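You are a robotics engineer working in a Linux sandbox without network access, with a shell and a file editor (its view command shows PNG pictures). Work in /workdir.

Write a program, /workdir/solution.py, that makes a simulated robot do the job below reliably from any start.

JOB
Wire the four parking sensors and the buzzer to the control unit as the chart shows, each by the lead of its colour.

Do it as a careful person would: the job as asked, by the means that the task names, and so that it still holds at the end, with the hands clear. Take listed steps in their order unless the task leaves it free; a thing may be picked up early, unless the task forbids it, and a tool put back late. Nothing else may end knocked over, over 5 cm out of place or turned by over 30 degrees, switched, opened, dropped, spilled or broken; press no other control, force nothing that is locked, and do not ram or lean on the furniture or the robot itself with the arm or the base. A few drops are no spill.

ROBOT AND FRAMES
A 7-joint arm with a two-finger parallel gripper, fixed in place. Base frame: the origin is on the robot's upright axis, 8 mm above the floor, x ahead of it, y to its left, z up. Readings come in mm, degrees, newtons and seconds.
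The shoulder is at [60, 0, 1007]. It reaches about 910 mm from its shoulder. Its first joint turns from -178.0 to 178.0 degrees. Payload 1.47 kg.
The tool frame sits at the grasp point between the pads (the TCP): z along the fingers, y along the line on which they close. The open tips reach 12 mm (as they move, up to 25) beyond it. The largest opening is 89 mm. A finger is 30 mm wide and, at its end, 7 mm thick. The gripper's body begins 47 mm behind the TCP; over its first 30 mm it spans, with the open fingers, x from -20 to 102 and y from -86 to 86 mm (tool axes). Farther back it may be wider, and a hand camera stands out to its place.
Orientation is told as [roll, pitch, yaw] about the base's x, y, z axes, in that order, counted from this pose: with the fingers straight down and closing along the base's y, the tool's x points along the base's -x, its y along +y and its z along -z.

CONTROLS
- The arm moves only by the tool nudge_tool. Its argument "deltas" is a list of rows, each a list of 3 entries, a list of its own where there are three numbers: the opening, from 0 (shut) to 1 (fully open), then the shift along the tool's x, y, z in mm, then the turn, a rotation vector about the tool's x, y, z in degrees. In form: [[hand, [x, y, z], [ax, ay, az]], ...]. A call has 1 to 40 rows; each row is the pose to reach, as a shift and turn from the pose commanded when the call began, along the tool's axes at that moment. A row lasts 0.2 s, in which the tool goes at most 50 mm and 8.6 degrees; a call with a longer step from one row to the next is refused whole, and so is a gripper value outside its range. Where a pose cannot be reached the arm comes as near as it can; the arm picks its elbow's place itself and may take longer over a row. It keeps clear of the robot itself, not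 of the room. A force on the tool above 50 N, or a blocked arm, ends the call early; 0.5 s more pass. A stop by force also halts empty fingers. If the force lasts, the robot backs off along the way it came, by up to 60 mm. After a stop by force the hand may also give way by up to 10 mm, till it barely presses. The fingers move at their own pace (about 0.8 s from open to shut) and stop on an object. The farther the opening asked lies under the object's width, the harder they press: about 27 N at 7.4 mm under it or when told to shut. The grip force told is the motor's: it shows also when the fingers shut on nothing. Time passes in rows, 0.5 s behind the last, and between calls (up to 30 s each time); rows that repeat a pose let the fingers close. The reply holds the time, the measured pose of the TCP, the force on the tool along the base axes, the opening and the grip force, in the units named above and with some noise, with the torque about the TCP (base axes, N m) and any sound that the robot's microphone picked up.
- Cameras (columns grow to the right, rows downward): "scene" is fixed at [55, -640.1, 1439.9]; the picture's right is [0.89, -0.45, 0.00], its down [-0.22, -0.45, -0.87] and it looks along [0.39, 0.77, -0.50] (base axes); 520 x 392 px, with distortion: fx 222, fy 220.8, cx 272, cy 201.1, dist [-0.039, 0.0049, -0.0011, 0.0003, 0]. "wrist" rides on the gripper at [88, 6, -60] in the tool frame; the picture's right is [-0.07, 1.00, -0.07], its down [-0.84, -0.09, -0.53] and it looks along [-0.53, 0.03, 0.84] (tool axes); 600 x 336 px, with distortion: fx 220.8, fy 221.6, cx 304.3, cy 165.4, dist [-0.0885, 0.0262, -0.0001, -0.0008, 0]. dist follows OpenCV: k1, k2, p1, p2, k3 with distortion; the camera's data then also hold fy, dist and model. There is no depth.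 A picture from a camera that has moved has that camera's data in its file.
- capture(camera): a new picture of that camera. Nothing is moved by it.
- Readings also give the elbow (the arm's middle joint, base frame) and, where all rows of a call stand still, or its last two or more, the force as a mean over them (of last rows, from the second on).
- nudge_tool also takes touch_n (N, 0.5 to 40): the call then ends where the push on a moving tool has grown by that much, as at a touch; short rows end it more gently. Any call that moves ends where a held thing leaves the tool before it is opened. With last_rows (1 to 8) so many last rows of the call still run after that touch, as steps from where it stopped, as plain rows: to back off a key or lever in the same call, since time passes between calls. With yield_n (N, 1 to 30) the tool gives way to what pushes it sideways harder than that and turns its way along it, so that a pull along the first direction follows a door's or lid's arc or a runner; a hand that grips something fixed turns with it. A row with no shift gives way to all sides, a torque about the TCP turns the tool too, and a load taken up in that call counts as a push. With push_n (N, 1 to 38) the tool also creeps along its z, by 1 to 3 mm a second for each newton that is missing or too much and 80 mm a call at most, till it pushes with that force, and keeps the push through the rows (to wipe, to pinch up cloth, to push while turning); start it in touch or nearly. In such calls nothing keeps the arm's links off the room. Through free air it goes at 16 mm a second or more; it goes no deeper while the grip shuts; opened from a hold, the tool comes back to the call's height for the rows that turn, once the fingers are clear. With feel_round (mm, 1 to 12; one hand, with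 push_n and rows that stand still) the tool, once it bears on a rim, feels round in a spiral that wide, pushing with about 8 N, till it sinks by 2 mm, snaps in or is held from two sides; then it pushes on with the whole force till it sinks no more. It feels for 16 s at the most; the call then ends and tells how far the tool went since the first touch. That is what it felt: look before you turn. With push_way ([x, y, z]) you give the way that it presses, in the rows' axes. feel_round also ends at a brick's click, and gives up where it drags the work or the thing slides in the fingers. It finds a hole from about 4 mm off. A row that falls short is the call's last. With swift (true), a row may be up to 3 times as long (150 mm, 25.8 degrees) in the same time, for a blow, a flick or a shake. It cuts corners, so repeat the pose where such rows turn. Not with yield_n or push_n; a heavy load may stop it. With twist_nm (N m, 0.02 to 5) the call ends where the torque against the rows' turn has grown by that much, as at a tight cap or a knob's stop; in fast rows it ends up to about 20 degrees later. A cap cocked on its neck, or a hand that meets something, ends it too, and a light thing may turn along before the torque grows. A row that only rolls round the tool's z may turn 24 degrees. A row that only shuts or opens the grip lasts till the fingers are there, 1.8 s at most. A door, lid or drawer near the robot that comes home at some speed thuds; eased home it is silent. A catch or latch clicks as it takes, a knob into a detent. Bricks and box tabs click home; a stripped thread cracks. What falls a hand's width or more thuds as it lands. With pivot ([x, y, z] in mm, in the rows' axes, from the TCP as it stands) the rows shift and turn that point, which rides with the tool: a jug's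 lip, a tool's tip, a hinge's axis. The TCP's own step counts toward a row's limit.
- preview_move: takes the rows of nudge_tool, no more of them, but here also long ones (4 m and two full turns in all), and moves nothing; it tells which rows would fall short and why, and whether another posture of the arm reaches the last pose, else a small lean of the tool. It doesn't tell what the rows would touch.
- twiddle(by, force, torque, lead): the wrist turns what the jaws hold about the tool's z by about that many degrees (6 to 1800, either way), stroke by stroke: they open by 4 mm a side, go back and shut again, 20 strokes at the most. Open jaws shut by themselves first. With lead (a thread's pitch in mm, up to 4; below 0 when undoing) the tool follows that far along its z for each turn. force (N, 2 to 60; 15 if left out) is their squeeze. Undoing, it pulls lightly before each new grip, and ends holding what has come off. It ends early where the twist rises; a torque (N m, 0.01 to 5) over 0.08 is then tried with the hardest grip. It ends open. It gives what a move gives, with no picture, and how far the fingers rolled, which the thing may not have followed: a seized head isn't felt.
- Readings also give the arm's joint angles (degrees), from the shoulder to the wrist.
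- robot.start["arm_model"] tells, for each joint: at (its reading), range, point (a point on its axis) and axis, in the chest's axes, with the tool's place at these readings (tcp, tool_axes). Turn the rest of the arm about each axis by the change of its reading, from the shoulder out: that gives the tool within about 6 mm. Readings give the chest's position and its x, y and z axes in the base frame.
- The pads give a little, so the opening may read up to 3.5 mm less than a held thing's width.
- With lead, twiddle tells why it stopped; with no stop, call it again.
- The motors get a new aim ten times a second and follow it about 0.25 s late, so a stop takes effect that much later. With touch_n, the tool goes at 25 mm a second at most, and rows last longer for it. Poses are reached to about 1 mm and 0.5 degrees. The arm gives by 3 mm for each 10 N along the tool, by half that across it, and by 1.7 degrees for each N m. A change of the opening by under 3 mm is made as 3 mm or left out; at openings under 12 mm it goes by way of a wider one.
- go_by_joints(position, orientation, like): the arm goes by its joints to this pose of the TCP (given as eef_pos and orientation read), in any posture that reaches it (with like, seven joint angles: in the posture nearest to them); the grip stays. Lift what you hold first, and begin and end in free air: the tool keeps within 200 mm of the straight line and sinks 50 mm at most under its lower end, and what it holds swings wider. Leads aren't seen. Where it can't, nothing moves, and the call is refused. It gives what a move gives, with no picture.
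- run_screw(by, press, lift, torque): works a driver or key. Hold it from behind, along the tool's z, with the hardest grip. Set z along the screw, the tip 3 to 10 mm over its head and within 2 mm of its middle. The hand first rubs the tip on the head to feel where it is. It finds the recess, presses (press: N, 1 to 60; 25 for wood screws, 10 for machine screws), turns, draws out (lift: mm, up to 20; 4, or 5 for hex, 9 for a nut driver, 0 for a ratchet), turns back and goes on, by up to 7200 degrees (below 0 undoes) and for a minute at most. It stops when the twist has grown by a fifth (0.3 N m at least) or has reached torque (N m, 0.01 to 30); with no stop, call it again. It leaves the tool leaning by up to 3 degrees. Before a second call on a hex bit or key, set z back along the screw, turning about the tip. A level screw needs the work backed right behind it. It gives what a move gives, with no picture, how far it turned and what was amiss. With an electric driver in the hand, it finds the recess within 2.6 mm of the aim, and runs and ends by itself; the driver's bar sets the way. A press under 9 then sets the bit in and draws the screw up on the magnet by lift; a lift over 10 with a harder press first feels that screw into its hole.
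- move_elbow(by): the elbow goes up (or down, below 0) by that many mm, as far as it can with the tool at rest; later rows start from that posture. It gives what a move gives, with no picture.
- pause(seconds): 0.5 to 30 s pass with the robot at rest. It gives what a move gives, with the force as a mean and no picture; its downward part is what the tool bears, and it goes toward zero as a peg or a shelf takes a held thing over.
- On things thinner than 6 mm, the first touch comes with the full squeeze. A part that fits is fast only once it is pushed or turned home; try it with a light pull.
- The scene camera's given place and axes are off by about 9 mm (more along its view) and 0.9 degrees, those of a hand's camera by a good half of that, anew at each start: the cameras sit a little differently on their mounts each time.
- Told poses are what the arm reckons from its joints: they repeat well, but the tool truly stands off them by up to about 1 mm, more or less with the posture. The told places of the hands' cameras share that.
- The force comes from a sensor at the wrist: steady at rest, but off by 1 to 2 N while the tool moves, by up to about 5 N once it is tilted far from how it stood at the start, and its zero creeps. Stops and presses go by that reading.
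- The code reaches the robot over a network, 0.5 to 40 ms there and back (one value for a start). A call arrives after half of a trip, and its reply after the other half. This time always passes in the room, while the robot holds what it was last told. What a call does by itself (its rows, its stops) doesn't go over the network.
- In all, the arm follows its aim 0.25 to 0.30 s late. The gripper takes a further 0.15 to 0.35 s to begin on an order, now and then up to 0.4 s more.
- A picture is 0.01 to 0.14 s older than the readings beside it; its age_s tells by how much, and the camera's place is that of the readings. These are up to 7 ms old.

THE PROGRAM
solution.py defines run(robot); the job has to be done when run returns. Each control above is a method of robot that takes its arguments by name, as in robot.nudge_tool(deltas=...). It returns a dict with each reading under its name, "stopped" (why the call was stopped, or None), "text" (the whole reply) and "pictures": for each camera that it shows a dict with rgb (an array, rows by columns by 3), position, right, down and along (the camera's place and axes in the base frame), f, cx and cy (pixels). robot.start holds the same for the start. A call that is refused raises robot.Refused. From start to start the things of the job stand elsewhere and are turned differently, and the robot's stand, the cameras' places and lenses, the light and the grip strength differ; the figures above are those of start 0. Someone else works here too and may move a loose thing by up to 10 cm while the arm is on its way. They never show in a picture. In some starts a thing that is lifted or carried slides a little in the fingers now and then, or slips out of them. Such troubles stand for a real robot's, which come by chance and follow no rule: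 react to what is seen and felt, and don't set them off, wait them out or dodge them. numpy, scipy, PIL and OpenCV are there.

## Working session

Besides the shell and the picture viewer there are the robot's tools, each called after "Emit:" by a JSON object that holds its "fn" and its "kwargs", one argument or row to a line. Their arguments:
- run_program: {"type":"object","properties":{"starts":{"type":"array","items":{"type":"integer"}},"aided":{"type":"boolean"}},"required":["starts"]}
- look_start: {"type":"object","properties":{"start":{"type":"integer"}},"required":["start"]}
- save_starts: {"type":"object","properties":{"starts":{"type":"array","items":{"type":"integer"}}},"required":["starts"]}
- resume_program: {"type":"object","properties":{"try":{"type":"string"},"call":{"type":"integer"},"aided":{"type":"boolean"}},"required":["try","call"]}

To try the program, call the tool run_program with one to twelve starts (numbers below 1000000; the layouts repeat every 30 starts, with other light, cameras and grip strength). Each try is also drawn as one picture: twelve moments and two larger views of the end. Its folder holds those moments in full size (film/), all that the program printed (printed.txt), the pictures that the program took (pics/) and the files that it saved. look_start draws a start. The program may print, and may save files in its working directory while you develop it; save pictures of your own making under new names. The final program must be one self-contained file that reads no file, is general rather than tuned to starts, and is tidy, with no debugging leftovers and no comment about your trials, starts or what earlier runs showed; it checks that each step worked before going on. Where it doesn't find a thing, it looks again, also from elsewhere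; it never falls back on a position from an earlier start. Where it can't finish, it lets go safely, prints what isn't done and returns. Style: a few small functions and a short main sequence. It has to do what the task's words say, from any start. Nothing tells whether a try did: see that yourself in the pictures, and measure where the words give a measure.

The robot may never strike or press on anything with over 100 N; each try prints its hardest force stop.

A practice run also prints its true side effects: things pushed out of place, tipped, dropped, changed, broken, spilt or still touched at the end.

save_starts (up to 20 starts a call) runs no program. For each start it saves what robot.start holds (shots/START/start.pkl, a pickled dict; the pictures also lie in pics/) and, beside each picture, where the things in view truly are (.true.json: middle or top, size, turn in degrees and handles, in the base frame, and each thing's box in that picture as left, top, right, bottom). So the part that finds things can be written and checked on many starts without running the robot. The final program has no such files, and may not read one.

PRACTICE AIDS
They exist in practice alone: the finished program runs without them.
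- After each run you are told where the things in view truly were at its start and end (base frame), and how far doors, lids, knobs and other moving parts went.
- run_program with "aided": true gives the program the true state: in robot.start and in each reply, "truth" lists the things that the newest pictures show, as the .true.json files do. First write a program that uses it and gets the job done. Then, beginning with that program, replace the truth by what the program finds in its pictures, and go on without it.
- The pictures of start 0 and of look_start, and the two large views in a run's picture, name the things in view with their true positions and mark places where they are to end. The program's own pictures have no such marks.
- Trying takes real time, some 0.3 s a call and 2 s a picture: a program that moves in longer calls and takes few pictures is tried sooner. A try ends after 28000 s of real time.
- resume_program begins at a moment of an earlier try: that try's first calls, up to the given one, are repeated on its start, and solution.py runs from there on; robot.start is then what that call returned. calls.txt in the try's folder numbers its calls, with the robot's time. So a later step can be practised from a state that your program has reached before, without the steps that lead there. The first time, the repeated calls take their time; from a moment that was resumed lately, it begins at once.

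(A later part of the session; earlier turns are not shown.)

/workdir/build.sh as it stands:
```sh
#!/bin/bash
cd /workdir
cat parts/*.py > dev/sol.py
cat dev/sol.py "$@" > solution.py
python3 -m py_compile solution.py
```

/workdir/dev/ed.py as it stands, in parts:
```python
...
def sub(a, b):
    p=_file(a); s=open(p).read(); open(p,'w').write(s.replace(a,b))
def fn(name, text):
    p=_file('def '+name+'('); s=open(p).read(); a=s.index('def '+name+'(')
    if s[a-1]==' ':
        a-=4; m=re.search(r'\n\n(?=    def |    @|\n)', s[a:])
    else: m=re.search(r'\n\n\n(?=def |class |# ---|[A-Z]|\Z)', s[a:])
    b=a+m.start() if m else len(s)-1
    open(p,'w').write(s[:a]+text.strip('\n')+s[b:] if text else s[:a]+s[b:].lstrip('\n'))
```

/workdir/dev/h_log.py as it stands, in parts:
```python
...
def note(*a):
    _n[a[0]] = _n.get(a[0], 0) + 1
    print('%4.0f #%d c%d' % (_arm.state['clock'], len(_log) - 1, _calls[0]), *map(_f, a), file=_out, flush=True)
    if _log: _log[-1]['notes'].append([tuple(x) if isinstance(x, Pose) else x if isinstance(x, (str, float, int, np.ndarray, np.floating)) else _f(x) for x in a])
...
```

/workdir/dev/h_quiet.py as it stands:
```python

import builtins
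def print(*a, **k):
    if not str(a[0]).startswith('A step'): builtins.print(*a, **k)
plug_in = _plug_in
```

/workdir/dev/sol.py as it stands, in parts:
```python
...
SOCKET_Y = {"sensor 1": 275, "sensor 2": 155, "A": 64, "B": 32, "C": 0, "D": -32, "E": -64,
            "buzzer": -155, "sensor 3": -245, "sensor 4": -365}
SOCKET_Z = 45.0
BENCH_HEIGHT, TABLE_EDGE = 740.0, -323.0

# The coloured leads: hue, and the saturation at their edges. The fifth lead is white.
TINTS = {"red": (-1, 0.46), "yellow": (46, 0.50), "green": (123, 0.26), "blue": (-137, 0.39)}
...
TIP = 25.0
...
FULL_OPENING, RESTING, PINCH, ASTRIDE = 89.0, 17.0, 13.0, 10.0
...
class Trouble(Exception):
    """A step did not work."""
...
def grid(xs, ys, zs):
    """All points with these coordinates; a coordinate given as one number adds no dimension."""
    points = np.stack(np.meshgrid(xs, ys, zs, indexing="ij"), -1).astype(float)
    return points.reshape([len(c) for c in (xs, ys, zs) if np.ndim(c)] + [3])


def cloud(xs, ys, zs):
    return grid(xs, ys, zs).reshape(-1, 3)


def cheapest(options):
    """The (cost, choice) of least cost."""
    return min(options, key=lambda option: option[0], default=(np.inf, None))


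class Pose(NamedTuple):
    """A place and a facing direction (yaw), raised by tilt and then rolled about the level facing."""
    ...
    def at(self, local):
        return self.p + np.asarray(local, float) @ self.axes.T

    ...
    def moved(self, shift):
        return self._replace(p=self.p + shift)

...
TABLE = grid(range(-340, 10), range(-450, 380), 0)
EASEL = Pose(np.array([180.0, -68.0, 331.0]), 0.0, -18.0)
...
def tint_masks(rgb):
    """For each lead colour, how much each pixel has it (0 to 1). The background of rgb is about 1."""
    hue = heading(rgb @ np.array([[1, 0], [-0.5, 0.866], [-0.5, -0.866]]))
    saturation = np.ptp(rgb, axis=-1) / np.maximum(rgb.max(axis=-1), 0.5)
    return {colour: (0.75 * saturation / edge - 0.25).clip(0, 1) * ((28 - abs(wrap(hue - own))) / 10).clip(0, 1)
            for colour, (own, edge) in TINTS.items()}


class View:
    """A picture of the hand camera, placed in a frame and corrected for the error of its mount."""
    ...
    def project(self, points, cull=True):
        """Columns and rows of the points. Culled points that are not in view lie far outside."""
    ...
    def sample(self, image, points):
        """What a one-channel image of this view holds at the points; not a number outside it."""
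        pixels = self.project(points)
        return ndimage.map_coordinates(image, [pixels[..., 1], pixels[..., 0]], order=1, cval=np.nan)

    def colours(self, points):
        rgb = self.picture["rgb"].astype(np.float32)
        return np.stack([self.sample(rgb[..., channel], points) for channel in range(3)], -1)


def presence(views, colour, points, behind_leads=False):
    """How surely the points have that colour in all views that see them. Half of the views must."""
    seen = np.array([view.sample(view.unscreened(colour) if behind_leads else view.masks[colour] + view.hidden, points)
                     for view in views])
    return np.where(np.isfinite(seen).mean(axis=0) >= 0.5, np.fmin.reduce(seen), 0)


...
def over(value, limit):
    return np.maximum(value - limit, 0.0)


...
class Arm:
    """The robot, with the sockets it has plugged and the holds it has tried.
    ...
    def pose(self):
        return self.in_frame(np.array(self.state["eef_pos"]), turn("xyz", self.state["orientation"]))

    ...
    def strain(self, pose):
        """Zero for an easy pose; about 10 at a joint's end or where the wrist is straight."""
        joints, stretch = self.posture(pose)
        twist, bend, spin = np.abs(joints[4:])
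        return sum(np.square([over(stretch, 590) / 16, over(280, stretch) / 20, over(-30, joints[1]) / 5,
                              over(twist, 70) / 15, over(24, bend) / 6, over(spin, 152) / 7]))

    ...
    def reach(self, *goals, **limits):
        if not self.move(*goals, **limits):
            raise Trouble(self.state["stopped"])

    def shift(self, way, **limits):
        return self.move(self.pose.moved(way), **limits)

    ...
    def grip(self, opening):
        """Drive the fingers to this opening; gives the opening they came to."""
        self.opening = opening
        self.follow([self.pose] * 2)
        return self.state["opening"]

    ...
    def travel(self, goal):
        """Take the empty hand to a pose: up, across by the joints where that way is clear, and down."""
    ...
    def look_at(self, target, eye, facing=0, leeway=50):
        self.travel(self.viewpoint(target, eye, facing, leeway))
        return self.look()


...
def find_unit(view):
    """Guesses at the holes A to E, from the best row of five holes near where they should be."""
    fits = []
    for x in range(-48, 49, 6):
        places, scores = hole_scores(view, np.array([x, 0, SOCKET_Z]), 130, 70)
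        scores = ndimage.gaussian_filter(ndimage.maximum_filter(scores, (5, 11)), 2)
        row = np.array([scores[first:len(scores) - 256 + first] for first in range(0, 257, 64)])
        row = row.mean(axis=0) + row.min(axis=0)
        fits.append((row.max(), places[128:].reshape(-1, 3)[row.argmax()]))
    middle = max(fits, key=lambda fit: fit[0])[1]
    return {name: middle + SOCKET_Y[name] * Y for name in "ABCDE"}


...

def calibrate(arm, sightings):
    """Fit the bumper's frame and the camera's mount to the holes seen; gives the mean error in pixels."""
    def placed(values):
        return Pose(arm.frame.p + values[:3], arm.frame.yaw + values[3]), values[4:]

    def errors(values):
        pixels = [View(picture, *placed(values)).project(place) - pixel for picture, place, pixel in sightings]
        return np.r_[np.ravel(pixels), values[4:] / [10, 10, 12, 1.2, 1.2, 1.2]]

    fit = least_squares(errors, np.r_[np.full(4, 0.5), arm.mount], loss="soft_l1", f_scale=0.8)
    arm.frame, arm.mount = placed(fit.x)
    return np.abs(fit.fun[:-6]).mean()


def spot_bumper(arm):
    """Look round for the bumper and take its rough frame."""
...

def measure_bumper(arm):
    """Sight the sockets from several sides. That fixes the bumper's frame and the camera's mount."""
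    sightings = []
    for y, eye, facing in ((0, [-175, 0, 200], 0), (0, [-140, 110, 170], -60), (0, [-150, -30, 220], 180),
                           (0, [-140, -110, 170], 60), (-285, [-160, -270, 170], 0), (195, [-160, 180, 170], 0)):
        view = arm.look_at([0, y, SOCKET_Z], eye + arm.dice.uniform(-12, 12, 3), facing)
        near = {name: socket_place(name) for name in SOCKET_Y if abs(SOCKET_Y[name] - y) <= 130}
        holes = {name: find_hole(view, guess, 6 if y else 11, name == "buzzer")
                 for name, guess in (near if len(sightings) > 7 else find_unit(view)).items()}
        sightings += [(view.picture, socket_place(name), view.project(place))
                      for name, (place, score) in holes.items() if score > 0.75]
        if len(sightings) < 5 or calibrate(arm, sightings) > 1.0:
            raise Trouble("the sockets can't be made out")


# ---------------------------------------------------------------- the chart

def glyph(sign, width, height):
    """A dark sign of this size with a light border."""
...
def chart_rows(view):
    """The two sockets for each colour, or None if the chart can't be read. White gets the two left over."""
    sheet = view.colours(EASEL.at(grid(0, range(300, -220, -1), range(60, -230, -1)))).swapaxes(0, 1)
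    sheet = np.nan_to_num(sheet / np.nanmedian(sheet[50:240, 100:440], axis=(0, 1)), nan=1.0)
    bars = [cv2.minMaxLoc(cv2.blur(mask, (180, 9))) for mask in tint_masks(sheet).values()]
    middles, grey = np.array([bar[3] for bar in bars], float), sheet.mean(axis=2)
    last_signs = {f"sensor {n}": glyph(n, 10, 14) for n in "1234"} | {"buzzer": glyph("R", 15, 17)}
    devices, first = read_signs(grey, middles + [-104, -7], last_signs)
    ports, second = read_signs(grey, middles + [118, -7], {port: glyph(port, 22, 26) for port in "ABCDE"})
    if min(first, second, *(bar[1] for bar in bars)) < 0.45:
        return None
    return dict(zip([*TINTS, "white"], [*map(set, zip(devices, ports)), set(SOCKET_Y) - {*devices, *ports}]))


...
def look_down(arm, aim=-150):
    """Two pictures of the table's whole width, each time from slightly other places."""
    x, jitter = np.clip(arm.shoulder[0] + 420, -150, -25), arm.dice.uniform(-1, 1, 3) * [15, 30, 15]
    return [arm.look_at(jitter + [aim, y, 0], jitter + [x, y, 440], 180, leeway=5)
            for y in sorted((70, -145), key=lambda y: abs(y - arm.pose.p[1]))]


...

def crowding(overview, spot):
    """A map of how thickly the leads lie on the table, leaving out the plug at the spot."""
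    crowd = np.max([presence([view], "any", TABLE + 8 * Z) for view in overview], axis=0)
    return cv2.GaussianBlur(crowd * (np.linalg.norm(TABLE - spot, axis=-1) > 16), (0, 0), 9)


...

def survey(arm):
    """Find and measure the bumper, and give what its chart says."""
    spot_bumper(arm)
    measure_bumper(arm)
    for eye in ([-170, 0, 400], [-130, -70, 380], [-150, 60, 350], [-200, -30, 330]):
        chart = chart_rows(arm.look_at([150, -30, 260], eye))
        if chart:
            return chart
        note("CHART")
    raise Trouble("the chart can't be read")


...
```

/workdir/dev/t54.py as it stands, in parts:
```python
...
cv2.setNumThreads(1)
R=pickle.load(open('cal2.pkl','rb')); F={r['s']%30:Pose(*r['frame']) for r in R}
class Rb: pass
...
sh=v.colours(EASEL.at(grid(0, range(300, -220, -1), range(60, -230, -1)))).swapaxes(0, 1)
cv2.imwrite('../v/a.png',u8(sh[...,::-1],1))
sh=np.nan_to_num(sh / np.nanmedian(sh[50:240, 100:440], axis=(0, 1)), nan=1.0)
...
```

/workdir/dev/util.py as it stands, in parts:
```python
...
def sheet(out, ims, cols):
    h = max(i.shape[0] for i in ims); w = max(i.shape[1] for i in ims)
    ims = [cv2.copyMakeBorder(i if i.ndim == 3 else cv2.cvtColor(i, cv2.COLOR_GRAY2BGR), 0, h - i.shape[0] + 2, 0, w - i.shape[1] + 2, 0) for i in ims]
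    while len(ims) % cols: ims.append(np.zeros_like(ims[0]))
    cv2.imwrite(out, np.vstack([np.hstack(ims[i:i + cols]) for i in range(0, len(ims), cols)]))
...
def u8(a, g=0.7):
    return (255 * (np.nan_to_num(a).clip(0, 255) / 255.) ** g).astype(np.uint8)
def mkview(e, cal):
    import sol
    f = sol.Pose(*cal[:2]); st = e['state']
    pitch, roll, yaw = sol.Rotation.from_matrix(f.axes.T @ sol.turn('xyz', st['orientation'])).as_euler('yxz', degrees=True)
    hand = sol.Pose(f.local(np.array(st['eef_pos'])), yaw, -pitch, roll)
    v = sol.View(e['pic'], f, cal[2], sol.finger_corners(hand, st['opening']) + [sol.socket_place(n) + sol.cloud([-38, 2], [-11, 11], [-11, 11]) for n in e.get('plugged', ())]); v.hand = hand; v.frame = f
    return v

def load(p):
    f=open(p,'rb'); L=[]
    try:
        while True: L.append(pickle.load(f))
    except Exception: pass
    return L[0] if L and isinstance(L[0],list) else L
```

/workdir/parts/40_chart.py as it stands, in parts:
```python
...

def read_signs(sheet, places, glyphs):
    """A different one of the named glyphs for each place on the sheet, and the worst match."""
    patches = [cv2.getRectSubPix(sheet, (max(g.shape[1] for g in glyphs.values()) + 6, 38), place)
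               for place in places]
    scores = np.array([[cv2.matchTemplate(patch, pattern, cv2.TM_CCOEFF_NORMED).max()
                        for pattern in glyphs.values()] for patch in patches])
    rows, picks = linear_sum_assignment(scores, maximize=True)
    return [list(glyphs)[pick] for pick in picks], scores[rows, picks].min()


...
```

```bash
cd /workdir/dev; cat > t55.py <<'EOF'
import sys; from util import *
import sol; from sol import *
np.set_printoptions(suppress=True,linewidth=200,precision=2)
R=pickle.load(open('cal2.pkl','rb'))
def sc(sheet,places,glyphs):
    patches = [cv2.getRectSubPix(sheet, (max(g.shape[1] for g in glyphs.values()) + 6, 38), place) for place in places]
    return np.array([[cv2.matchTemplate(patch, pattern, cv2.TM_CCOEFF_NORMED).max() for pattern in glyphs.values()] for patch in patches]),patches
A=[];B=[];ims=[];ss=[]
for r in R:
    view=View(r['chart'][0],Pose(*r['frame']),r['mount'])
    sheet_ = view.colours(EASEL.at(grid(0, range(300, -220, -1), range(60, -230, -1)))).swapaxes(0, 1)
    sheet_ = np.nan_to_num(sheet_ / np.nanmedian(sheet_[50:240, 100:440], axis=(0, 1)), nan=1.0)
    bars = [cv2.minMaxLoc(cv2.blur(mask, (180, 9))) for mask in tint_masks(sheet_).values()]
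    middles, grey = np.array([bar[3] for bar in bars], float), sheet_.mean(axis=2)
    a,pa=sc(grey, middles + [-104, -7], {f"sensor {n}": glyph(n, 10, 14) for n in "1234"} | {"buzzer": glyph("R", 15, 17)})
    b,pb=sc(grey, middles + [118, -7], {port: glyph(port, 22, 26) for port in "BDAEC"})
    A.append(a);B.append(b); ss.append(r['s']); ims.append(u8(np.hstack([np.vstack(pa),np.vstack(pb)])*220,1))
for n,S in (('dig',np.array(A)),('let',np.array(B))):
    own=S[:,range(4),range(4)]; O=S.copy(); O[:,range(4),range(4)]=-1; m=own-O.max(2)
    print(n); print(np.median(S,0)); print('own',np.percentile(own,[0,5,20],axis=0)); print('margin',np.percentile(m,[0,5,20,50],axis=0)); print([(ss[i],j) for i,j in np.argwhere(m<0.02).tolist()])
sheet('../v/a.png',ims,20)
EOF
python3 t55.py
```

```text
dig
[[0.94 0.69 0.75 0.73 0.23]
 [0.54 0.94 0.6  0.69 0.3 ]
 [0.68 0.74 0.85 0.63 0.32]
 [0.73 0.47 0.61 0.82 0.42]]
own [[0.57 0.9  0.78 0.75]
 [0.92 0.91 0.81 0.78]
 [0.93 0.92 0.82 0.8 ]]
margin [[-0.11  0.2   0.04  0.02]
 [ 0.17  0.21  0.06  0.04]
 [ 0.18  0.22  0.08  0.08]
 [ 0.19  0.24  0.11  0.1 ]]
[(64, 0), (306, 0)]
let
[[0.92 0.69 0.29 0.67 0.59]
 [0.71 0.94 0.04 0.49 0.72]
 [0.44 0.24 0.84 0.34 0.23]
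 [0.69 0.46 0.32 0.92 0.47]]
own [[0.24 0.26 0.48 0.89]
 [0.71 0.37 0.81 0.89]
 [0.91 0.93 0.82 0.9 ]]
margin [[-0.04 -0.04  0.31  0.2 ]
 [ 0.14 -0.01  0.35  0.21]
 [ 0.21  0.21  0.37  0.22]
 [ 0.23  0.22  0.39  0.23]]
[(64, 0), (24, 1), (84, 1), (144, 1), (324, 1)]
```

View /workdir/v/a.png

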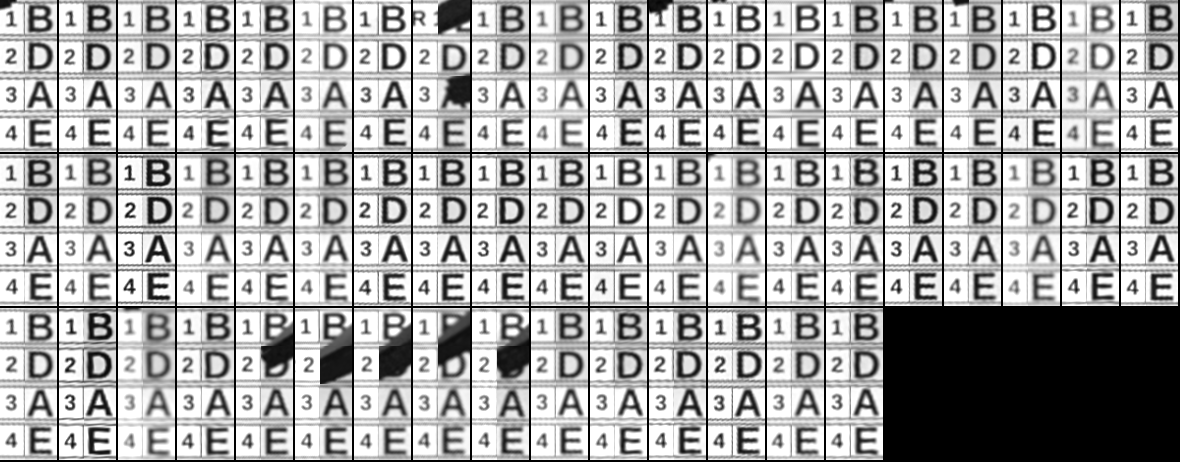

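```bash
cd /workdir/dev; cat ed.py mkfinal.py; python3 - <<'EOF'
from ed import *
src=open('../parts/40_chart.py').read()
head=src[:src.index('def read_signs')]
open('../parts/40_chart.py','w').write(head+'''def row_scores(sheet, mask):
    """How well the signs at the ends of a coloured bar match each device and port; zeros unless they are clear."""
    x, y = cv2.minMaxLoc(cv2.blur(np.nan_to_num(mask), (180, 9)))[3]
    row = cv2.getRectSubPix(sheet.mean(axis=2), (250, 38), (x + 9, y - 7))
    last_signs = [glyph(digit, 10, 14) for digit in "1234"] + [glyph("R", 15, 17)]
    letters = [glyph(port, 22, 26) for port in PORTS]
    scores = np.array([[cv2.matchTemplate(np.nan_to_num(end), sign, cv2.TM_CCOEFF_NORMED).max() for sign in signs]
                       for end, signs in ((row[:, :25], last_signs), (row[:, -32:], letters))])
    return scores * (np.isfinite(row).all() and scores.max(axis=1).min() > 0.68)


def chart_scores(view):
    """The scores of each colour's row, from the chart as seen from straight ahead."""
    points = EASEL.at(grid(0, range(300, -220, -1), range(60, -230, -1))).swapaxes(0, 1)
    sheet = view.colours(points) + view.sample(view.hidden, points)[..., None]
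    sheet /= np.nanmedian(sheet[50:240, 100:440], axis=(0, 1))
    return np.array([row_scores(sheet, mask) for mask in tint_masks(sheet).values()])


def read_chart(arm):
    """The two sockets for each colour, once each row has been read twice. White gets the two left over."""
    readings = []
    for height in 3 * [295, 315, 255, 345, 215]:
        eye = [-165, -30, 380] + arm.dice.uniform(-1, 1, 3) * [25, 70, 25]
        readings.append(chart_scores(arm.look_at([160, -65, height], eye, leeway=10)))
        note("chart", readings[-1].max(axis=2))
        if np.any(readings, axis=(2, 3)).sum(axis=0).min() >= 2:
            sums = np.sum(readings, axis=0).swapaxes(0, 1)
            devices, ports = ([names[pick] for pick in linear_sum_assignment(scores, maximize=True)[1]]
                              for names, scores in zip((DEVICES, PORTS), sums))
            return dict(zip([*TINTS, "white"], [*map(set, zip(devices, ports)), set(SOCKET_Y) - {*devices, *ports}]))
    raise Trouble("the chart can't be read")


''')
sub('''SOCKET_Z = 45.0
''','''SOCKET_Z = 45.0
DEVICES, PORTS = ("sensor 1", "sensor 2", "sensor 3", "sensor 4", "buzzer"), "ABCDE"
''')
sub('for name in "ABCDE"}','for name in PORTS}')
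fn('calibrate','''def calibrate(arm, sightings, free=(1, 1, 1)):
    """Fit the bumper's frame, along its free axes, and the camera's mount to the holes seen.

    Gives the mean error in pixels.
    """
    def placed(values):
        return Pose(arm.frame.p + values[:3] * free, arm.frame.yaw + values[3]), values[4:]

    def errors(values):
        pixels = [View(picture, *placed(values)).project(place) - pixel for picture, place, pixel in sightings]
        return np.r_[np.ravel(pixels), values[4:] / [10, 10, 12, 1.2, 1.2, 1.2]]

    fit = least_squares(errors, np.r_[np.full(4, 0.5), arm.mount], loss="soft_l1", f_scale=0.8)
    arm.frame, arm.mount = placed(fit.x)
    note("calibrated", np.abs(fit.fun[:-6]).mean(), arm.frame, arm.mount)
    return np.abs(fit.fun[:-6]).mean()
''')
sub('''    """Sight the sockets from several sides. That fixes the bumper's frame and the camera's mount."""''','''    """Sight the sockets from several sides and feel the table. That fixes the frame and the camera's mount."""''')
sub('''            raise Trouble("the sockets can't be made out")
''','''            raise Trouble("the sockets can't be made out")
    crowd = crowding(look_down(arm))
    arm.frame = arm.frame.moved(min(feel_table(arm, crowd, ys) for ys in (range(0, 241, 10), range(-320, -79, 10))) * Z)
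    if calibrate(arm, sightings, free=(1, 1, 0)) > 1.7:
        raise Trouble("the table is not where it seemed")
''')
sub('''def measure_bumper(arm):''','''def feel_table(arm, crowd, ys):
    """Touch a free place within this range along the table. Gives the height of what the fingers meet."""
    places = cloud(range(-260, -75, 10), ys, TIP + 25)
    busy = ndimage.map_coordinates(ndimage.maximum_filter(crowd, 31), (places - TABLE[0, 0]).T[:2], order=1)
    costs = 40 * busy + np.linalg.norm(places - [-110, np.mean(ys), 0], axis=1) / 150
    hands = [(costs[pick], Pose(places[pick], yaw)) for pick in costs.argsort()[:25] for yaw in (-90, 0, 90, 180)]
    hand = cheapest((cost + arm.strain(hand), hand) for cost, hand in hands)[1]
    arm.travel(hand)
    if arm.shift(-40 * Z, step=2, touch_n=3):
        raise Trouble("the table can't be felt")
    height = arm.pose.p[2] - TIP
    note("table", height, hand, arm.force)
    arm.reach(hand)
    return height


def measure_bumper(arm):''')
fn('crowding','''def crowding(overview, spot=np.inf):
    """A map of how thickly the leads lie on the table, leaving out a plug at the spot."""
    crowd = np.max([presence([view], "any", TABLE + 8 * Z) for view in overview], axis=0)
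    return cv2.GaussianBlur(crowd * (np.linalg.norm(TABLE - spot, axis=-1) > 16), (0, 0), 9)
''')
fn('survey','''def survey(arm):
    """Find and measure the bumper, and give what its chart says."""
    spot_bumper(arm)
    measure_bumper(arm)
    return read_chart(arm)
''')
EOF
cd ..; ./build.sh; grep -n "touch" runs/041_start324/log.txt; grep -n "force on the tool" runs/041_start324/moves.txt
```

```text
import re, glob
def _file(key):
    fs=[f for f in glob.glob('/workdir/parts/*.py') if key in open(f).read()]; assert len(fs)==1, (key, fs); return fs[0]
def sub(a, b):
    p=_file(a); s=open(p).read(); open(p,'w').write(s.replace(a,b))
def fn(name, text):
    p=_file('def '+name+'('); s=open(p).read(); a=s.index('def '+name+'(')
    if s[a-1]==' ':
        a-=4; m=re.search(r'\n\n(?=    def |    @|\n)', s[a:])
    else: m=re.search(r'\n\n\n(?=def |class |# ---|[A-Z]|\Z)', s[a:])
    b=a+m.start() if m else len(s)-1
    open(p,'w').write(s[:a]+text.strip('\n')+s[b:] if text else s[:a]+s[b:].lstrip('\n'))
import re,glob,ast
s=''.join(open(f).read() for f in sorted(glob.glob('/workdir/parts/*.py')))
s=re.sub(r'(?m)^ *note\(.*\n','',s)
for a,b in [(' as refusal:',':'),('    cost, way = plan_carry(arm, plug, hold.grip, socket)\n','    _, way = plan_carry(arm, plug, hold.grip, socket)\n')]:
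    assert a in s; s=s.replace(a,b)
s=re.sub(r'\n{4,}','\n\n\n',s).rstrip()+'\n'
open('/workdir/dev/final.py','w').write(s)
t=ast.parse(s)
for i,l in enumerate(s.split('\n'),1):
    if len(l)>120 or l!=l.rstrip(): print('long',i,len(l))
names=[n.id for n in ast.walk(t) if isinstance(n,ast.Name) and isinstance(n.ctx,ast.Load)]+[n.attr for n in ast.walk(t) if isinstance(n,ast.Attribute)]
for n in ast.walk(t):
    if isinstance(n,ast.FunctionDef):
        if n.name not in names: print('unused def',n.name)
        ld={m.id for m in ast.walk(n) if isinstance(m,ast.Name) and isinstance(m.ctx,ast.Load)}
        for m in ast.walk(n):
            v=m.id if isinstance(m,ast.Name) else m.arg if isinstance(m,ast.arg) else None
            if v and v not in ld and v!='_': print('unused',n.name,v)
        if n.end_lineno-n.lineno>22: print('big',n.name,n.end_lineno-n.lineno)
    if isinstance(n,ast.alias) and (n.asname or n.name) not in names: print('unused import',n.name)
for n in t.body:
    if isinstance(n,ast.Assign):
        for m in ast.walk(n.targets[0]):
            if isinstance(m,ast.Name) and m.id not in names: print('unused const',m.id)
print(s.count('\n'),'lines')
23:c31 nudge 17 52 <[-179.4 60.9 31.5] [0.2 -0.0 0.0]> [0.1 0.1 0.7] 17.2 [ 150  -24 -114  142  -41   35 -150]  stopped in row 10: the force on the tool changed by as much as was ask 
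28:c36 nudge 17 64 <[-130.7 -260.7 31.3] [-0.2 -0.0 0.0]> [0.1 -0.2 0.3] 16.8 [  6  30  -3 110   2  40 144]  stopped in row 9: the force on the tool changed by as much as was aske 
33:c41 nudge 17 76 <[-159.6 259.1 34.1] [0.0 -0.2 0.3]> [-0.4 -0.5 1.2] 16.8 [  60   18    4  130   -2   32 -153]  stopped in row 8: the force on the tool changed by as much as was aske 
38:c46 nudge 17 88 <[-17.2 16.0 75.2] [-0.2 -0.0 0.0]> [0.1 -0.1 0.3] 16.8 [ 37  28  -3 106   2  47 175]  stopped in row 12: the force on the tool changed by as much as was ask 
```

```bash
cd /workdir; cat > dev/h_tmp.py <<'EOF'

def _run(robot):
    arm = Arm(robot); arm.grip(RESTING)
    chart = survey(arm)
    T = [t for t in robot.truth + robot.start['truth'] if 'plug' in t['name'] and 'foot_top_z' in t]
    zt = np.median([t['foot_top_z'][0] / 3 + (t['foot_top_z'][1] - 15) / 3 + (t['centre'][2] - 7.5) / 3 for t in T])
    print(' '.join(c[0] + ''.join(s[-1] for s in sorted(v)) for c, v in chart.items()), 'dz %.1f' % (arm.frame.p[2] - zt), 'views', _n['chart'])
EOF
./build.sh dev/h_log.py dev/h_quiet.py dev/h_tmp.py
```

```text
(no output)
```

Emit:
{"fn": "run_program", "kwargs": {
  "starts": [324,306,64,32,21,9,127,1016],
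  "aided": true
}}

```text
start 324: the program ran to its end; ended at 82 s after 50 calls; force stops 0; side effects: none; picture: runs/042_start324/film.png
truly, at the start (base frame, mm): red lead middle [408.0, 307.0, 753.0]; red plug middle [476.0, 166.0, 756.0], turned -142.0 degrees; red plug middle [550.0, 214.0, 756.0], turned -155.0 degrees; yellow lead middle [340.0, 441.0, 751.0]; yellow plug middle [450.0, 302.0, 756.0], turned 134.0 degrees; yellow plug middle [466.0, 403.0, 756.0], turned -18.0 degrees; green lead middle [727.0, 45.0, 751.0]; green plug middle [618.0, 116.0, 756.0], turned -10.0 degrees; green plug middle [614.0, 169.0, 756.0], turned 24.0 degrees; blue lead middle [508.0, -85.0, 750.0]; blue plug middle [481.0, 75.0, 756.0], turned -17.0 degrees; blue plug middle [539.0, 66.0, 756.0], turned -13.0 degrees; white lead middle [179.0, 328.0, 751.0]; white plug middle [332.0, 198.0, 756.0], turned -159.0 degrees; white plug middle [278.0, 309.0, 756.0], turned -47.0 degrees
truly, at the end (base frame, mm): red lead middle [408.0, 307.0, 753.0]; red plug middle [476.0, 166.0, 756.0], turned -142.0 degrees; red plug middle [550.0, 214.0, 756.0], turned -155.0 degrees; yellow lead middle [340.0, 441.0, 751.0]; yellow plug middle [450.0, 302.0, 756.0], turned 134.0 degrees; yellow plug middle [466.0, 403.0, 756.0], turned -18.0 degrees; green lead middle [727.0, 45.0, 751.0]; green plug middle [618.0, 116.0, 756.0], turned -10.0 degrees; green plug middle [614.0, 169.0, 756.0], turned 24.0 degrees; blue lead middle [508.0, -85.0, 750.0]; blue plug middle [481.0, 75.0, 756.0], turned -17.0 degrees; blue plug middle [539.0, 66.0, 756.0], turned -13.0 degrees; white lead middle [179.0, 328.0, 751.0]; white plug middle [332.0, 198.0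, 756.0], turned -159.0 degrees; white plug middle [278.0, 309.0, 756.0], turned -47.0 degrees
rB1 yD2 gA3 bE4 wCr dz -0.7 views 2
clock 81 {} 58 s 6 cpu 203 MB

start 306: the program ran to its end; ended at 84 s after 56 calls; force stops 0; side effects: none; picture: runs/042_start306/film.png
truly, at the start (base frame, mm): red lead middle [688.0, 92.0, 740.0]; red plug middle [570.0, 10.0, 745.0], turned -171.0 degrees; red plug middle [597.0, -51.0, 745.0], turned -116.0 degrees; yellow lead middle [639.0, -127.0, 740.0]; yellow plug middle [470.0, -191.0, 745.0], turned -3.0 degrees; yellow plug middle [528.0, -181.0, 745.0], turned -95.0 degrees; green lead middle [399.0, -374.0, 740.0]; green plug middle [524.0, -260.0, 745.0], turned 20.0 degrees; green plug middle [533.0, -307.0, 745.0], turned -164.0 degrees; blue lead middle [280.0, -386.0, 740.0]; blue plug middle [355.0, -258.0, 745.0], turned -61.0 degrees; blue plug middle [390.0, -261.0, 745.0], turned -46.0 degrees; white lead middle [469.0, -9.0, 740.0]; white plug middle [375.0, -102.0, 745.0], turned -152.0 degrees; white plug middle [431.0, -174.0, 745.0], turned -97.0 degrees
truly, at the end (base frame, mm): red lead middle [688.0, 92.0, 740.0]; red plug middle [570.0, 10.0, 745.0], turned -171.0 degrees; red plug middle [597.0, -51.0, 745.0], turned -116.0 degrees; yellow lead middle [639.0, -127.0, 740.0]; yellow plug middle [470.0, -191.0, 745.0], turned -3.0 degrees; yellow plug middle [528.0, -181.0, 745.0], turned -95.0 degrees; green lead middle [399.0, -374.0, 740.0]; green plug middle [524.0, -260.0, 745.0], turned 20.0 degrees; green plug middle [533.0, -307.0, 745.0], turned -164.0 degrees; blue lead middle [280.0, -386.0, 740.0]; blue plug middle [355.0, -258.0, 745.0], turned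 -61.0 degrees; blue plug middle [390.0, -261.0, 745.0], turned -46.0 degrees; white lead middle [469.0, -9.0, 740.0]; white plug middle [375.0, -102.0, 745.0], turned -152.0 degrees; white plug middle [431.0, -174.0, 745.0], turned -97.0 degrees
rB1 yD2 gA3 bE4 wCr dz -0.1 views 4
clock 83 {} 60 s 7 cpu 203 MB

start 64: the program ran to its end; ended at 130 s after 73 calls; force stops 0; side effects: none; picture: runs/042_start64/film.png
truly, at the start (base frame, mm): red lead middle [297.0, 443.0, 745.0]; red plug middle [414.0, 337.0, 749.0], turned -110.0 degrees; red plug middle [440.0, 370.0, 749.0], turned -157.0 degrees; yellow lead middle [283.0, 491.0, 747.0]; yellow plug middle [410.0, 432.0, 750.0], turned 23.0 degrees; yellow plug middle [447.0, 477.0, 749.0], turned 56.0 degrees; green lead middle [694.0, 282.0, 744.0]; green plug middle [564.0, 323.0, 749.0], turned 25.0 degrees; green plug middle [543.0, 352.0, 749.0], turned -49.0 degrees; blue lead middle [635.0, 132.0, 745.0]; blue plug middle [568.0, 229.0, 750.0], turned -146.0 degrees; blue plug middle [553.0, 264.0, 749.0], turned -7.0 degrees; white lead middle [188.0, 490.0, 745.0]; white plug middle [267.0, 350.0, 749.0], turned 102.0 degrees; white plug middle [279.0, 362.0, 749.0], turned -46.0 degrees
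truly, at the end (base frame, mm): red lead middle [297.0, 443.0, 745.0]; red plug middle [414.0, 337.0, 749.0], turned -110.0 degrees; red plug middle [440.0, 370.0, 749.0], turned -157.0 degrees; yellow lead middle [283.0, 491.0, 747.0]; yellow plug middle [410.0, 432.0, 750.0], turned 23.0 degrees; yellow plug middle [447.0, 477.0, 749.0], turned 56.0 degrees; green lead middle [694.0, 282.0, 744.0]; green plug middle [564.0, 323.0, 749.0], turned 25.0 degrees; green plug middle [543.0, 352.0, 749.0], turned -49.0 degrees; blue lead middle [635.0, 132.0, 745.0]; blue plug middle [568.0, 229.0, 750.0], turned -146.0 degrees; blue plug middle [553.0, 264.0, 749.0], turned -7.0 degrees; white lead middle [188.0, 490.0, 745.0]; white plug middle [267.0, 350.0, 749.0], turned 102.0 degrees; white plug middle [279.0, 362.0, 749.0], turned -46.0 degrees
rB1 yD2 gA3 bE4 wCr dz 1.0 views 7
clock 128 {} 93 s 9 cpu 203 MB

start 32: the program ran to its end; ended at 85 s after 60 calls; force stops 0; side effects: none; picture: runs/042_start32/film.png
truly, at the start (base frame, mm): red lead middle [225.0, 604.0, 754.0]; red plug middle [294.0, 462.0, 757.0], turned 22.0 degrees; red plug middle [331.0, 481.0, 757.0], turned 79.0 degrees; yellow lead middle [274.0, 637.0, 752.0]; yellow plug middle [370.0, 510.0, 757.0], turned 49.0 degrees; yellow plug middle [400.0, 539.0, 757.0], turned 35.0 degrees; green lead middle [553.0, 259.0, 752.0]; green plug middle [459.0, 381.0, 757.0], turned -86.0 degrees; green plug middle [505.0, 418.0, 757.0], turned 119.0 degrees; blue lead middle [465.0, 230.0, 752.0]; blue plug middle [343.0, 324.0, 757.0], turned -74.0 degrees; blue plug middle [379.0, 368.0, 757.0], turned 25.0 degrees; white lead middle [199.0, 578.0, 753.0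]; white plug middle [217.0, 424.0, 757.0], turned -154.0 degrees; white plug middle [261.0, 426.0, 757.0], turned -165.0 degrees
truly, at the end (base frame, mm): red lead middle [225.0, 604.0, 754.0]; red plug middle [294.0, 462.0, 757.0], turned 22.0 degrees; red plug middle [331.0, 481.0, 757.0], turned 79.0 degrees; yellow lead middle [274.0, 637.0, 752.0]; yellow plug middle [370.0, 510.0, 757.0], turned 49.0 degrees; yellow plug middle [400.0, 539.0, 757.0], turned 35.0 degrees; green lead middle [553.0, 259.0, 752.0]; green plug middle [459.0, 381.0, 757.0], turned -86.0 degrees; green plug middle [505.0, 418.0, 757.0], turned 119.0 degrees; blue lead middle [465.0, 230.0, 752.0]; blue plug middle [343.0, 324.0, 757.0], turned -74.0 degrees; blue plug middle [379.0, 368.0, 757.0], turned 25.0 degrees; white lead middle [199.0, 578.0, 753.0]; white plug middle [217.0, 424.0, 757.0], turned -154.0 degrees; white plug middle [261.0, 426.0, 757.0], turned -165.0 degrees
rB1 yD2 gA3 bE4 wCr dz 0.3 views 5
clock 84 {} 59 s 6 cpu 203 MB

start 21: the program ran to its end; ended at 91 s after 60 calls; force stops 0; side effects: none; picture: runs/042_start21/film.png
truly, at the start (base frame, mm): red lead middle [607.0, -12.0, 753.0]; red plug middle [453.0, -76.0, 756.0], turned 11.0 degrees; red plug middle [566.0, -186.0, 757.0], turned -106.0 degrees; yellow lead middle [567.0, -136.0, 751.0]; yellow plug middle [435.0, -227.0, 756.0], turned 24.0 degrees; yellow plug middle [475.0, -238.0, 756.0], turned 136.0 degrees; green lead middle [229.0, -347.0, 752.0]; green plug middle [382.0, -304.0, 756.0], turned 101.0 degrees; green plug middle [389.0, -346.0, 756.0], turned 92.0 degrees; blue lead middle [241.0, -281.0, 752.0]; blue plug middle [356.0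, -174.0, 756.0], turned -67.0 degrees; blue plug middle [381.0, -204.0, 756.0], turned -61.0 degrees; white lead middle [611.0, 100.0, 751.0]; white plug middle [464.0, 11.0, 756.0], turned 21.0 degrees; white plug middle [546.0, -35.0, 756.0], turned -123.0 degrees
truly, at the end (base frame, mm): red lead middle [607.0, -12.0, 753.0]; red plug middle [453.0, -76.0, 756.0], turned 11.0 degrees; red plug middle [566.0, -186.0, 757.0], turned -106.0 degrees; yellow lead middle [567.0, -136.0, 751.0]; yellow plug middle [435.0, -227.0, 756.0], turned 24.0 degrees; yellow plug middle [475.0, -238.0, 756.0], turned 136.0 degrees; green lead middle [229.0, -347.0, 752.0]; green plug middle [382.0, -304.0, 756.0], turned 101.0 degrees; green plug middle [389.0, -346.0, 756.0], turned 92.0 degrees; blue lead middle [241.0, -281.0, 752.0]; blue plug middle [356.0, -174.0, 756.0], turned -67.0 degrees; blue plug middle [381.0, -204.0, 756.0], turned -61.0 degrees; white lead middle [611.0, 100.0, 751.0]; white plug middle [464.0, 11.0, 756.0], turned 21.0 degrees; white plug middle [546.0, -35.0, 756.0], turned -123.0 degrees
rB1 yD2 gA3 bE4 wCr dz 0.2 views 5
clock 90 {} 65 s 7 cpu 203 MB

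start 9: the program ran to its end; ended at 89 s after 60 calls; force stops 0; side effects: none; picture: runs/042_start9/film.png
truly, at the start (base frame, mm): red lead middle [656.0, -57.0, 752.0]; red plug middle [511.0, -131.0, 757.0], turned -141.0 degrees; red plug middle [547.0, -146.0, 757.0], turned -107.0 degrees; yellow lead middle [696.0, -120.0, 752.0]; yellow plug middle [575.0, -199.0, 757.0], turned -88.0 degrees; yellow plug middle [587.0, -240.0, 757.0], turned -64.0 degrees; green lead middle [448.0, -401.0, 769.0]; green plug middle [514.0, -251.0, 757.0], turned 108.0 degrees; green plug middle [523.0, -293.0, 757.0], turned 137.0 degrees; blue lead middle [404.0, -363.0, 752.0]; blue plug middle [430.0, -205.0, 757.0], turned 157.0 degrees; blue plug middle [470.0, -217.0, 757.0], turned 19.0 degrees; white lead middle [538.0, -21.0, 752.0]; white plug middle [390.0, -144.0, 757.0], turned 79.0 degrees; white plug middle [476.0, -73.0, 757.0], turned 113.0 degrees
truly, at the end (base frame, mm): red lead middle [656.0, -57.0, 752.0]; red plug middle [511.0, -131.0, 757.0], turned -141.0 degrees; red plug middle [547.0, -146.0, 757.0], turned -107.0 degrees; yellow lead middle [696.0, -120.0, 752.0]; yellow plug middle [575.0, -199.0, 757.0], turned -88.0 degrees; yellow plug middle [587.0, -240.0, 757.0], turned -64.0 degrees; green lead middle [448.0, -401.0, 769.0]; green plug middle [514.0, -251.0, 757.0], turned 108.0 degrees; green plug middle [523.0, -293.0, 757.0], turned 137.0 degrees; blue lead middle [404.0, -363.0, 752.0]; blue plug middle [430.0, -205.0, 757.0], turned 157.0 degrees; blue plug middle [470.0, -217.0, 757.0], turned 19.0 degrees; white lead middle [538.0, -21.0, 752.0]; white plug middle [390.0, -144.0, 757.0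], turned 79.0 degrees; white plug middle [476.0, -73.0, 757.0], turned 113.0 degrees
rB1 yD2 gA3 bE4 wCr dz -0.0 views 5
clock 88 {} 64 s 6 cpu 203 MB

start 127: the program ran to its end; ended at 107 s after 65 calls; force stops 0; side effects: none; picture: runs/042_start127/film.png
truly, at the start (base frame, mm): red lead middle [348.0, 482.0, 739.0]; yellow lead middle [442.0, 440.0, 756.0]; yellow plug middle [452.0, 285.0, 744.0], turned 150.0 degrees; yellow plug middle [492.0, 297.0, 744.0], turned 97.0 degrees; green lead middle [691.0, 95.0, 739.0]; green plug middle [545.0, 142.0, 744.0], turned -45.0 degrees; green plug middle [551.0, 185.0, 744.0], turned 147.0 degrees; blue lead middle [467.0, 6.0, 739.0]; blue plug middle [402.0, 154.0, 744.0], turned -178.0 degrees; blue plug middle [443.0, 161.0, 744.0], turned -39.0 degrees; white lead middle [240.0, 337.0, 739.0]; white plug middle [307.0, 213.0, 744.0], turned -103.0 degrees; white plug middle [347.0, 204.0, 744.0], turned 160.0 degrees
truly, at the end (base frame, mm): red lead middle [348.0, 482.0, 739.0]; yellow lead middle [442.0, 440.0, 756.0]; green lead middle [691.0, 95.0, 739.0]; green plug middle [545.0, 142.0, 744.0], turned -45.0 degrees; green plug middle [551.0, 185.0, 744.0], turned 147.0 degrees; blue lead middle [467.0, 6.0, 739.0]; blue plug middle [402.0, 154.0, 744.0], turned -178.0 degrees; blue plug middle [443.0, 161.0, 744.0], turned -39.0 degrees; white lead middle [240.0, 337.0, 739.0]; white plug middle [307.0, 213.0, 744.0], turned -103.0 degrees; white plug middle [347.0, 204.0, 744.0], turned 160.0 degrees
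rB1 yD2 gA3 bE4 wCr dz 0.9 views 7
clock 106 {} 76 s 7 cpu 203 MB

start 1016: the program ran to its end; ended at 93 s after 65 calls; force stops 0; side effects: none; picture: runs/042_start1016/film.png
truly, at the start (base frame, mm): red lead middle [577.0, 138.0, 737.0]; red plug middle [542.0, 13.0, 742.0], turned -131.0 degrees; red plug middle [598.0, -29.0, 742.0], turned 147.0 degrees; yellow lead middle [640.0, 236.0, 737.0]; yellow plug middle [608.0, 91.0, 742.0], turned -63.0 degrees; yellow plug middle [685.0, 66.0, 742.0], turned 107.0 degrees; green lead middle [663.0, -273.0, 737.0]; green plug middle [597.0, -118.0, 742.0], turned -144.0 degrees; green plug middle [672.0, -125.0, 742.0], turned -145.0 degrees; blue lead middle [469.0, -228.0, 737.0]; blue plug middle [518.0, -58.0, 742.0], turned -17.0 degrees; blue plug middle [561.0, -125.0, 742.0], turned -150.0 degrees; white lead middle [410.0, 297.0, 737.0]; white plug middle [399.0, 150.0, 742.0], turned -52.0 degrees; white plug middle [433.0, 134.0, 742.0], turned -164.0 degrees
truly, at the end (base frame, mm): red lead middle [577.0, 138.0, 737.0]; red plug middle [542.0, 13.0, 742.0], turned -131.0 degrees; red plug middle [598.0, -29.0, 742.0], turned 147.0 degrees; yellow lead middle [640.0, 236.0, 737.0]; yellow plug middle [608.0, 91.0, 742.0], turned -63.0 degrees; yellow plug middle [685.0, 66.0, 742.0], turned 107.0 degrees; green lead middle [663.0, -273.0, 737.0]; green plug middle [597.0, -118.0, 742.0], turned -144.0 degrees; green plug middle [672.0, -125.0, 742.0], turned -145.0 degrees; blue lead middle [469.0, -228.0, 737.0]; blue plug middle [518.0, -58.0, 742.0], turned -17.0 degrees; blue plug middle [561.0, -125.0, 742.0], turned -150.0 degrees; white lead middle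 [410.0, 297.0, 737.0]; white plug middle [399.0, 150.0, 742.0], turned -52.0 degrees; white plug middle [433.0, 134.0, 742.0], turned -164.0 degrees
rB1 yD2 gA3 bE4 wCr dz 0.7 views 7
clock 92 {} 69 s 7 cpu 203 MB
```

```bash
cd /workdir; for s in 64 127 1016 306; do echo $s; grep -E "chart|table" runs/042_start$s/log.txt | cut -c1-110; grep calibrated runs/042_start$s/log.txt | tail -1; done; cd dev; python3 - <<'EOF'
from util import *
import sol
ims=[]
for s in (64,127,1016):
    L=load('/workdir/runs/042_start%d/log.pkl'%s)[-7:]
    for e in L[:4]:
        v=mkview(e,e['cal']); im=u8(e['pic']['rgb'][...,::-1].astype(float),.8); im[np.isnan(v.hidden),2]=200
        ims.append(cv2.resize(im,None,fx=.55,fy=.55,interpolation=cv2.INTER_AREA))
sheet('../v/a.png',ims,4)
EOF
```

```text
64
  76 #11 c43 table -0.93 <[-100.0 100.0 50.0] [-90.0 0.0 0.0]> [-0.3 -0.1 0.2]
  84 #11 c48 table -0.93 <[-170.0 -110.0 50.0] [-90.0 0.0 0.0]> [-0.5 -0.4 0.0]
  88 #12 c53 chart [1.0 0.9 0.9 0.9 0.8 0.8 0.8 0.9]
  96 #13 c56 chart [0.0 0.0 0.9 1.0 0.8 0.8 0.0 0.0]
 106 #14 c60 chart [0.0 0.0 0.9 1.0 0.8 0.8 0.8 0.9]
 110 #15 c64 chart [0.0 0.0 0.9 1.0 0.9 0.8 0.0 0.0]
 118 #16 c67 chart [0.0 0.0 0.0 0.0 0.9 0.8 0.8 0.9]
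 126 #17 c70 chart [0.0 0.0 0.9 1.0 0.8 0.9 0.9 0.9]
 128 #18 c73 chart [0.9 0.9 0.9 1.0 0.9 0.8 0.0 0.0]
  85 #11 c49 calibrated 0.23 <[510.0 485.4 742.8] [51.7 0.0 0.0]> [0.7 1.6 7.6 -0.4 0.4 -0.3]
127
  63 #9 c37 table 1.45 <[-170.0 10.0 50.0] [-90.0 0.0 0.0]> [-0.3 -0.0 1.1]
  72 #9 c42 table 1.85 <[-150.0 -230.0 50.0] [-90.0 0.0 0.0]> [0.1 0.1 0.8]
  78 #10 c47 chart [0.0 0.0 0.9 0.9 0.8 0.8 0.8 0.9]
  86 #11 c50 chart [1.0 0.9 0.9 0.9 0.8 0.8 0.8 0.9]
  95 #12 c53 chart [0.0 0.0 0.9 0.9 0.8 0.8 0.8 0.9]
  98 #13 c56 chart [0.0 0.0 0.9 0.9 0.8 0.8 0.8 0.9]
 101 #14 c59 chart [0.0 0.0 0.0 0.0 0.0 0.0 0.8 0.9]
 103 #15 c62 chart [0.0 0.0 0.9 0.9 0.8 0.8 0.8 0.9]
 106 #16 c65 chart [1.0 0.9 0.9 0.9 0.8 0.8 0.8 0.9]
  74 #9 c43 calibrated 0.33 <[533.4 353.5 737.1] [38.8 0.0 0.0]> [3.4 -1.5 -1.9 -0.2 -0.5 -0.4]
1016
  63 #9 c37 table 1.36 <[-200.0 100.0 50.0] [-90.0 0.0 0.0]> [-0.2 -0.3 0.9]
  71 #9 c42 table 1.56 <[-140.0 -260.0 50.0] [-90.0 0.0 0.0]> [-0.0 -0.1 0.1]
  76 #10 c47 chart [0.9 0.9 0.9 1.0 0.9 0.8 0.0 0.0]
  78 #11 c50 chart [0.0 0.0 0.9 1.0 0.0 -0.0 0.0 0.0]
  80 #12 c53 chart [0.0 0.0 0.9 1.0 0.8 0.9 0.8 0.9]
  84 #13 c56 chart [0.0 0.0 0.9 1.0 0.8 0.8 0.0 0.0]
  87 #14 c59 chart [0.0 0.0 0.0 0.0 0.9 0.8 0.8 0.9]
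  90 #15 c62 chart [0.0 0.0 1.0 0.9 0.9 0.9 0.0 0.0]
  92 #16 c65 chart [0.9 0.9 0.9 1.0 0.0 0.0 0.0 0.0]
  72 #9 c43 calibrated 0.31 <[713.2 41.7 734.9] [4.6 0.0 0.0]> [2.4 0.2 0.9 0.2 -0.2 0.2]
306
  61 #9 c37 table -0.56 <[-150.0 50.0 50.0] [-90.0 0.0 0.0]> [0.2 0.3 0.7]
  69 #9 c42 table -0.46 <[-120.0 -140.0 50.0] [-90.0 0.0 0.0]> [0.0 0.3 1.0]
  74 #10 c47 chart [0.0 0.0 0.9 1.0 0.8 0.8 0.8 0.9]
  77 #11 c50 chart [1.0 0.9 0.9 0.9 0.8 0.8 0.8 0.9]
  80 #12 c53 chart [0.0 0.0 0.0 0.0 0.8 0.8 0.8 0.9]
  83 #13 c56 chart [1.0 0.9 0.9 1.0 0.0 -0.0 0.0 0.0]
  70 #9 c43 calibrated 0.11 <[628.0 -224.1 737.7] [-40.5 0.0 0.0]> [-1.7 3.6 16.2 -0.6 0.3 0.1]
```

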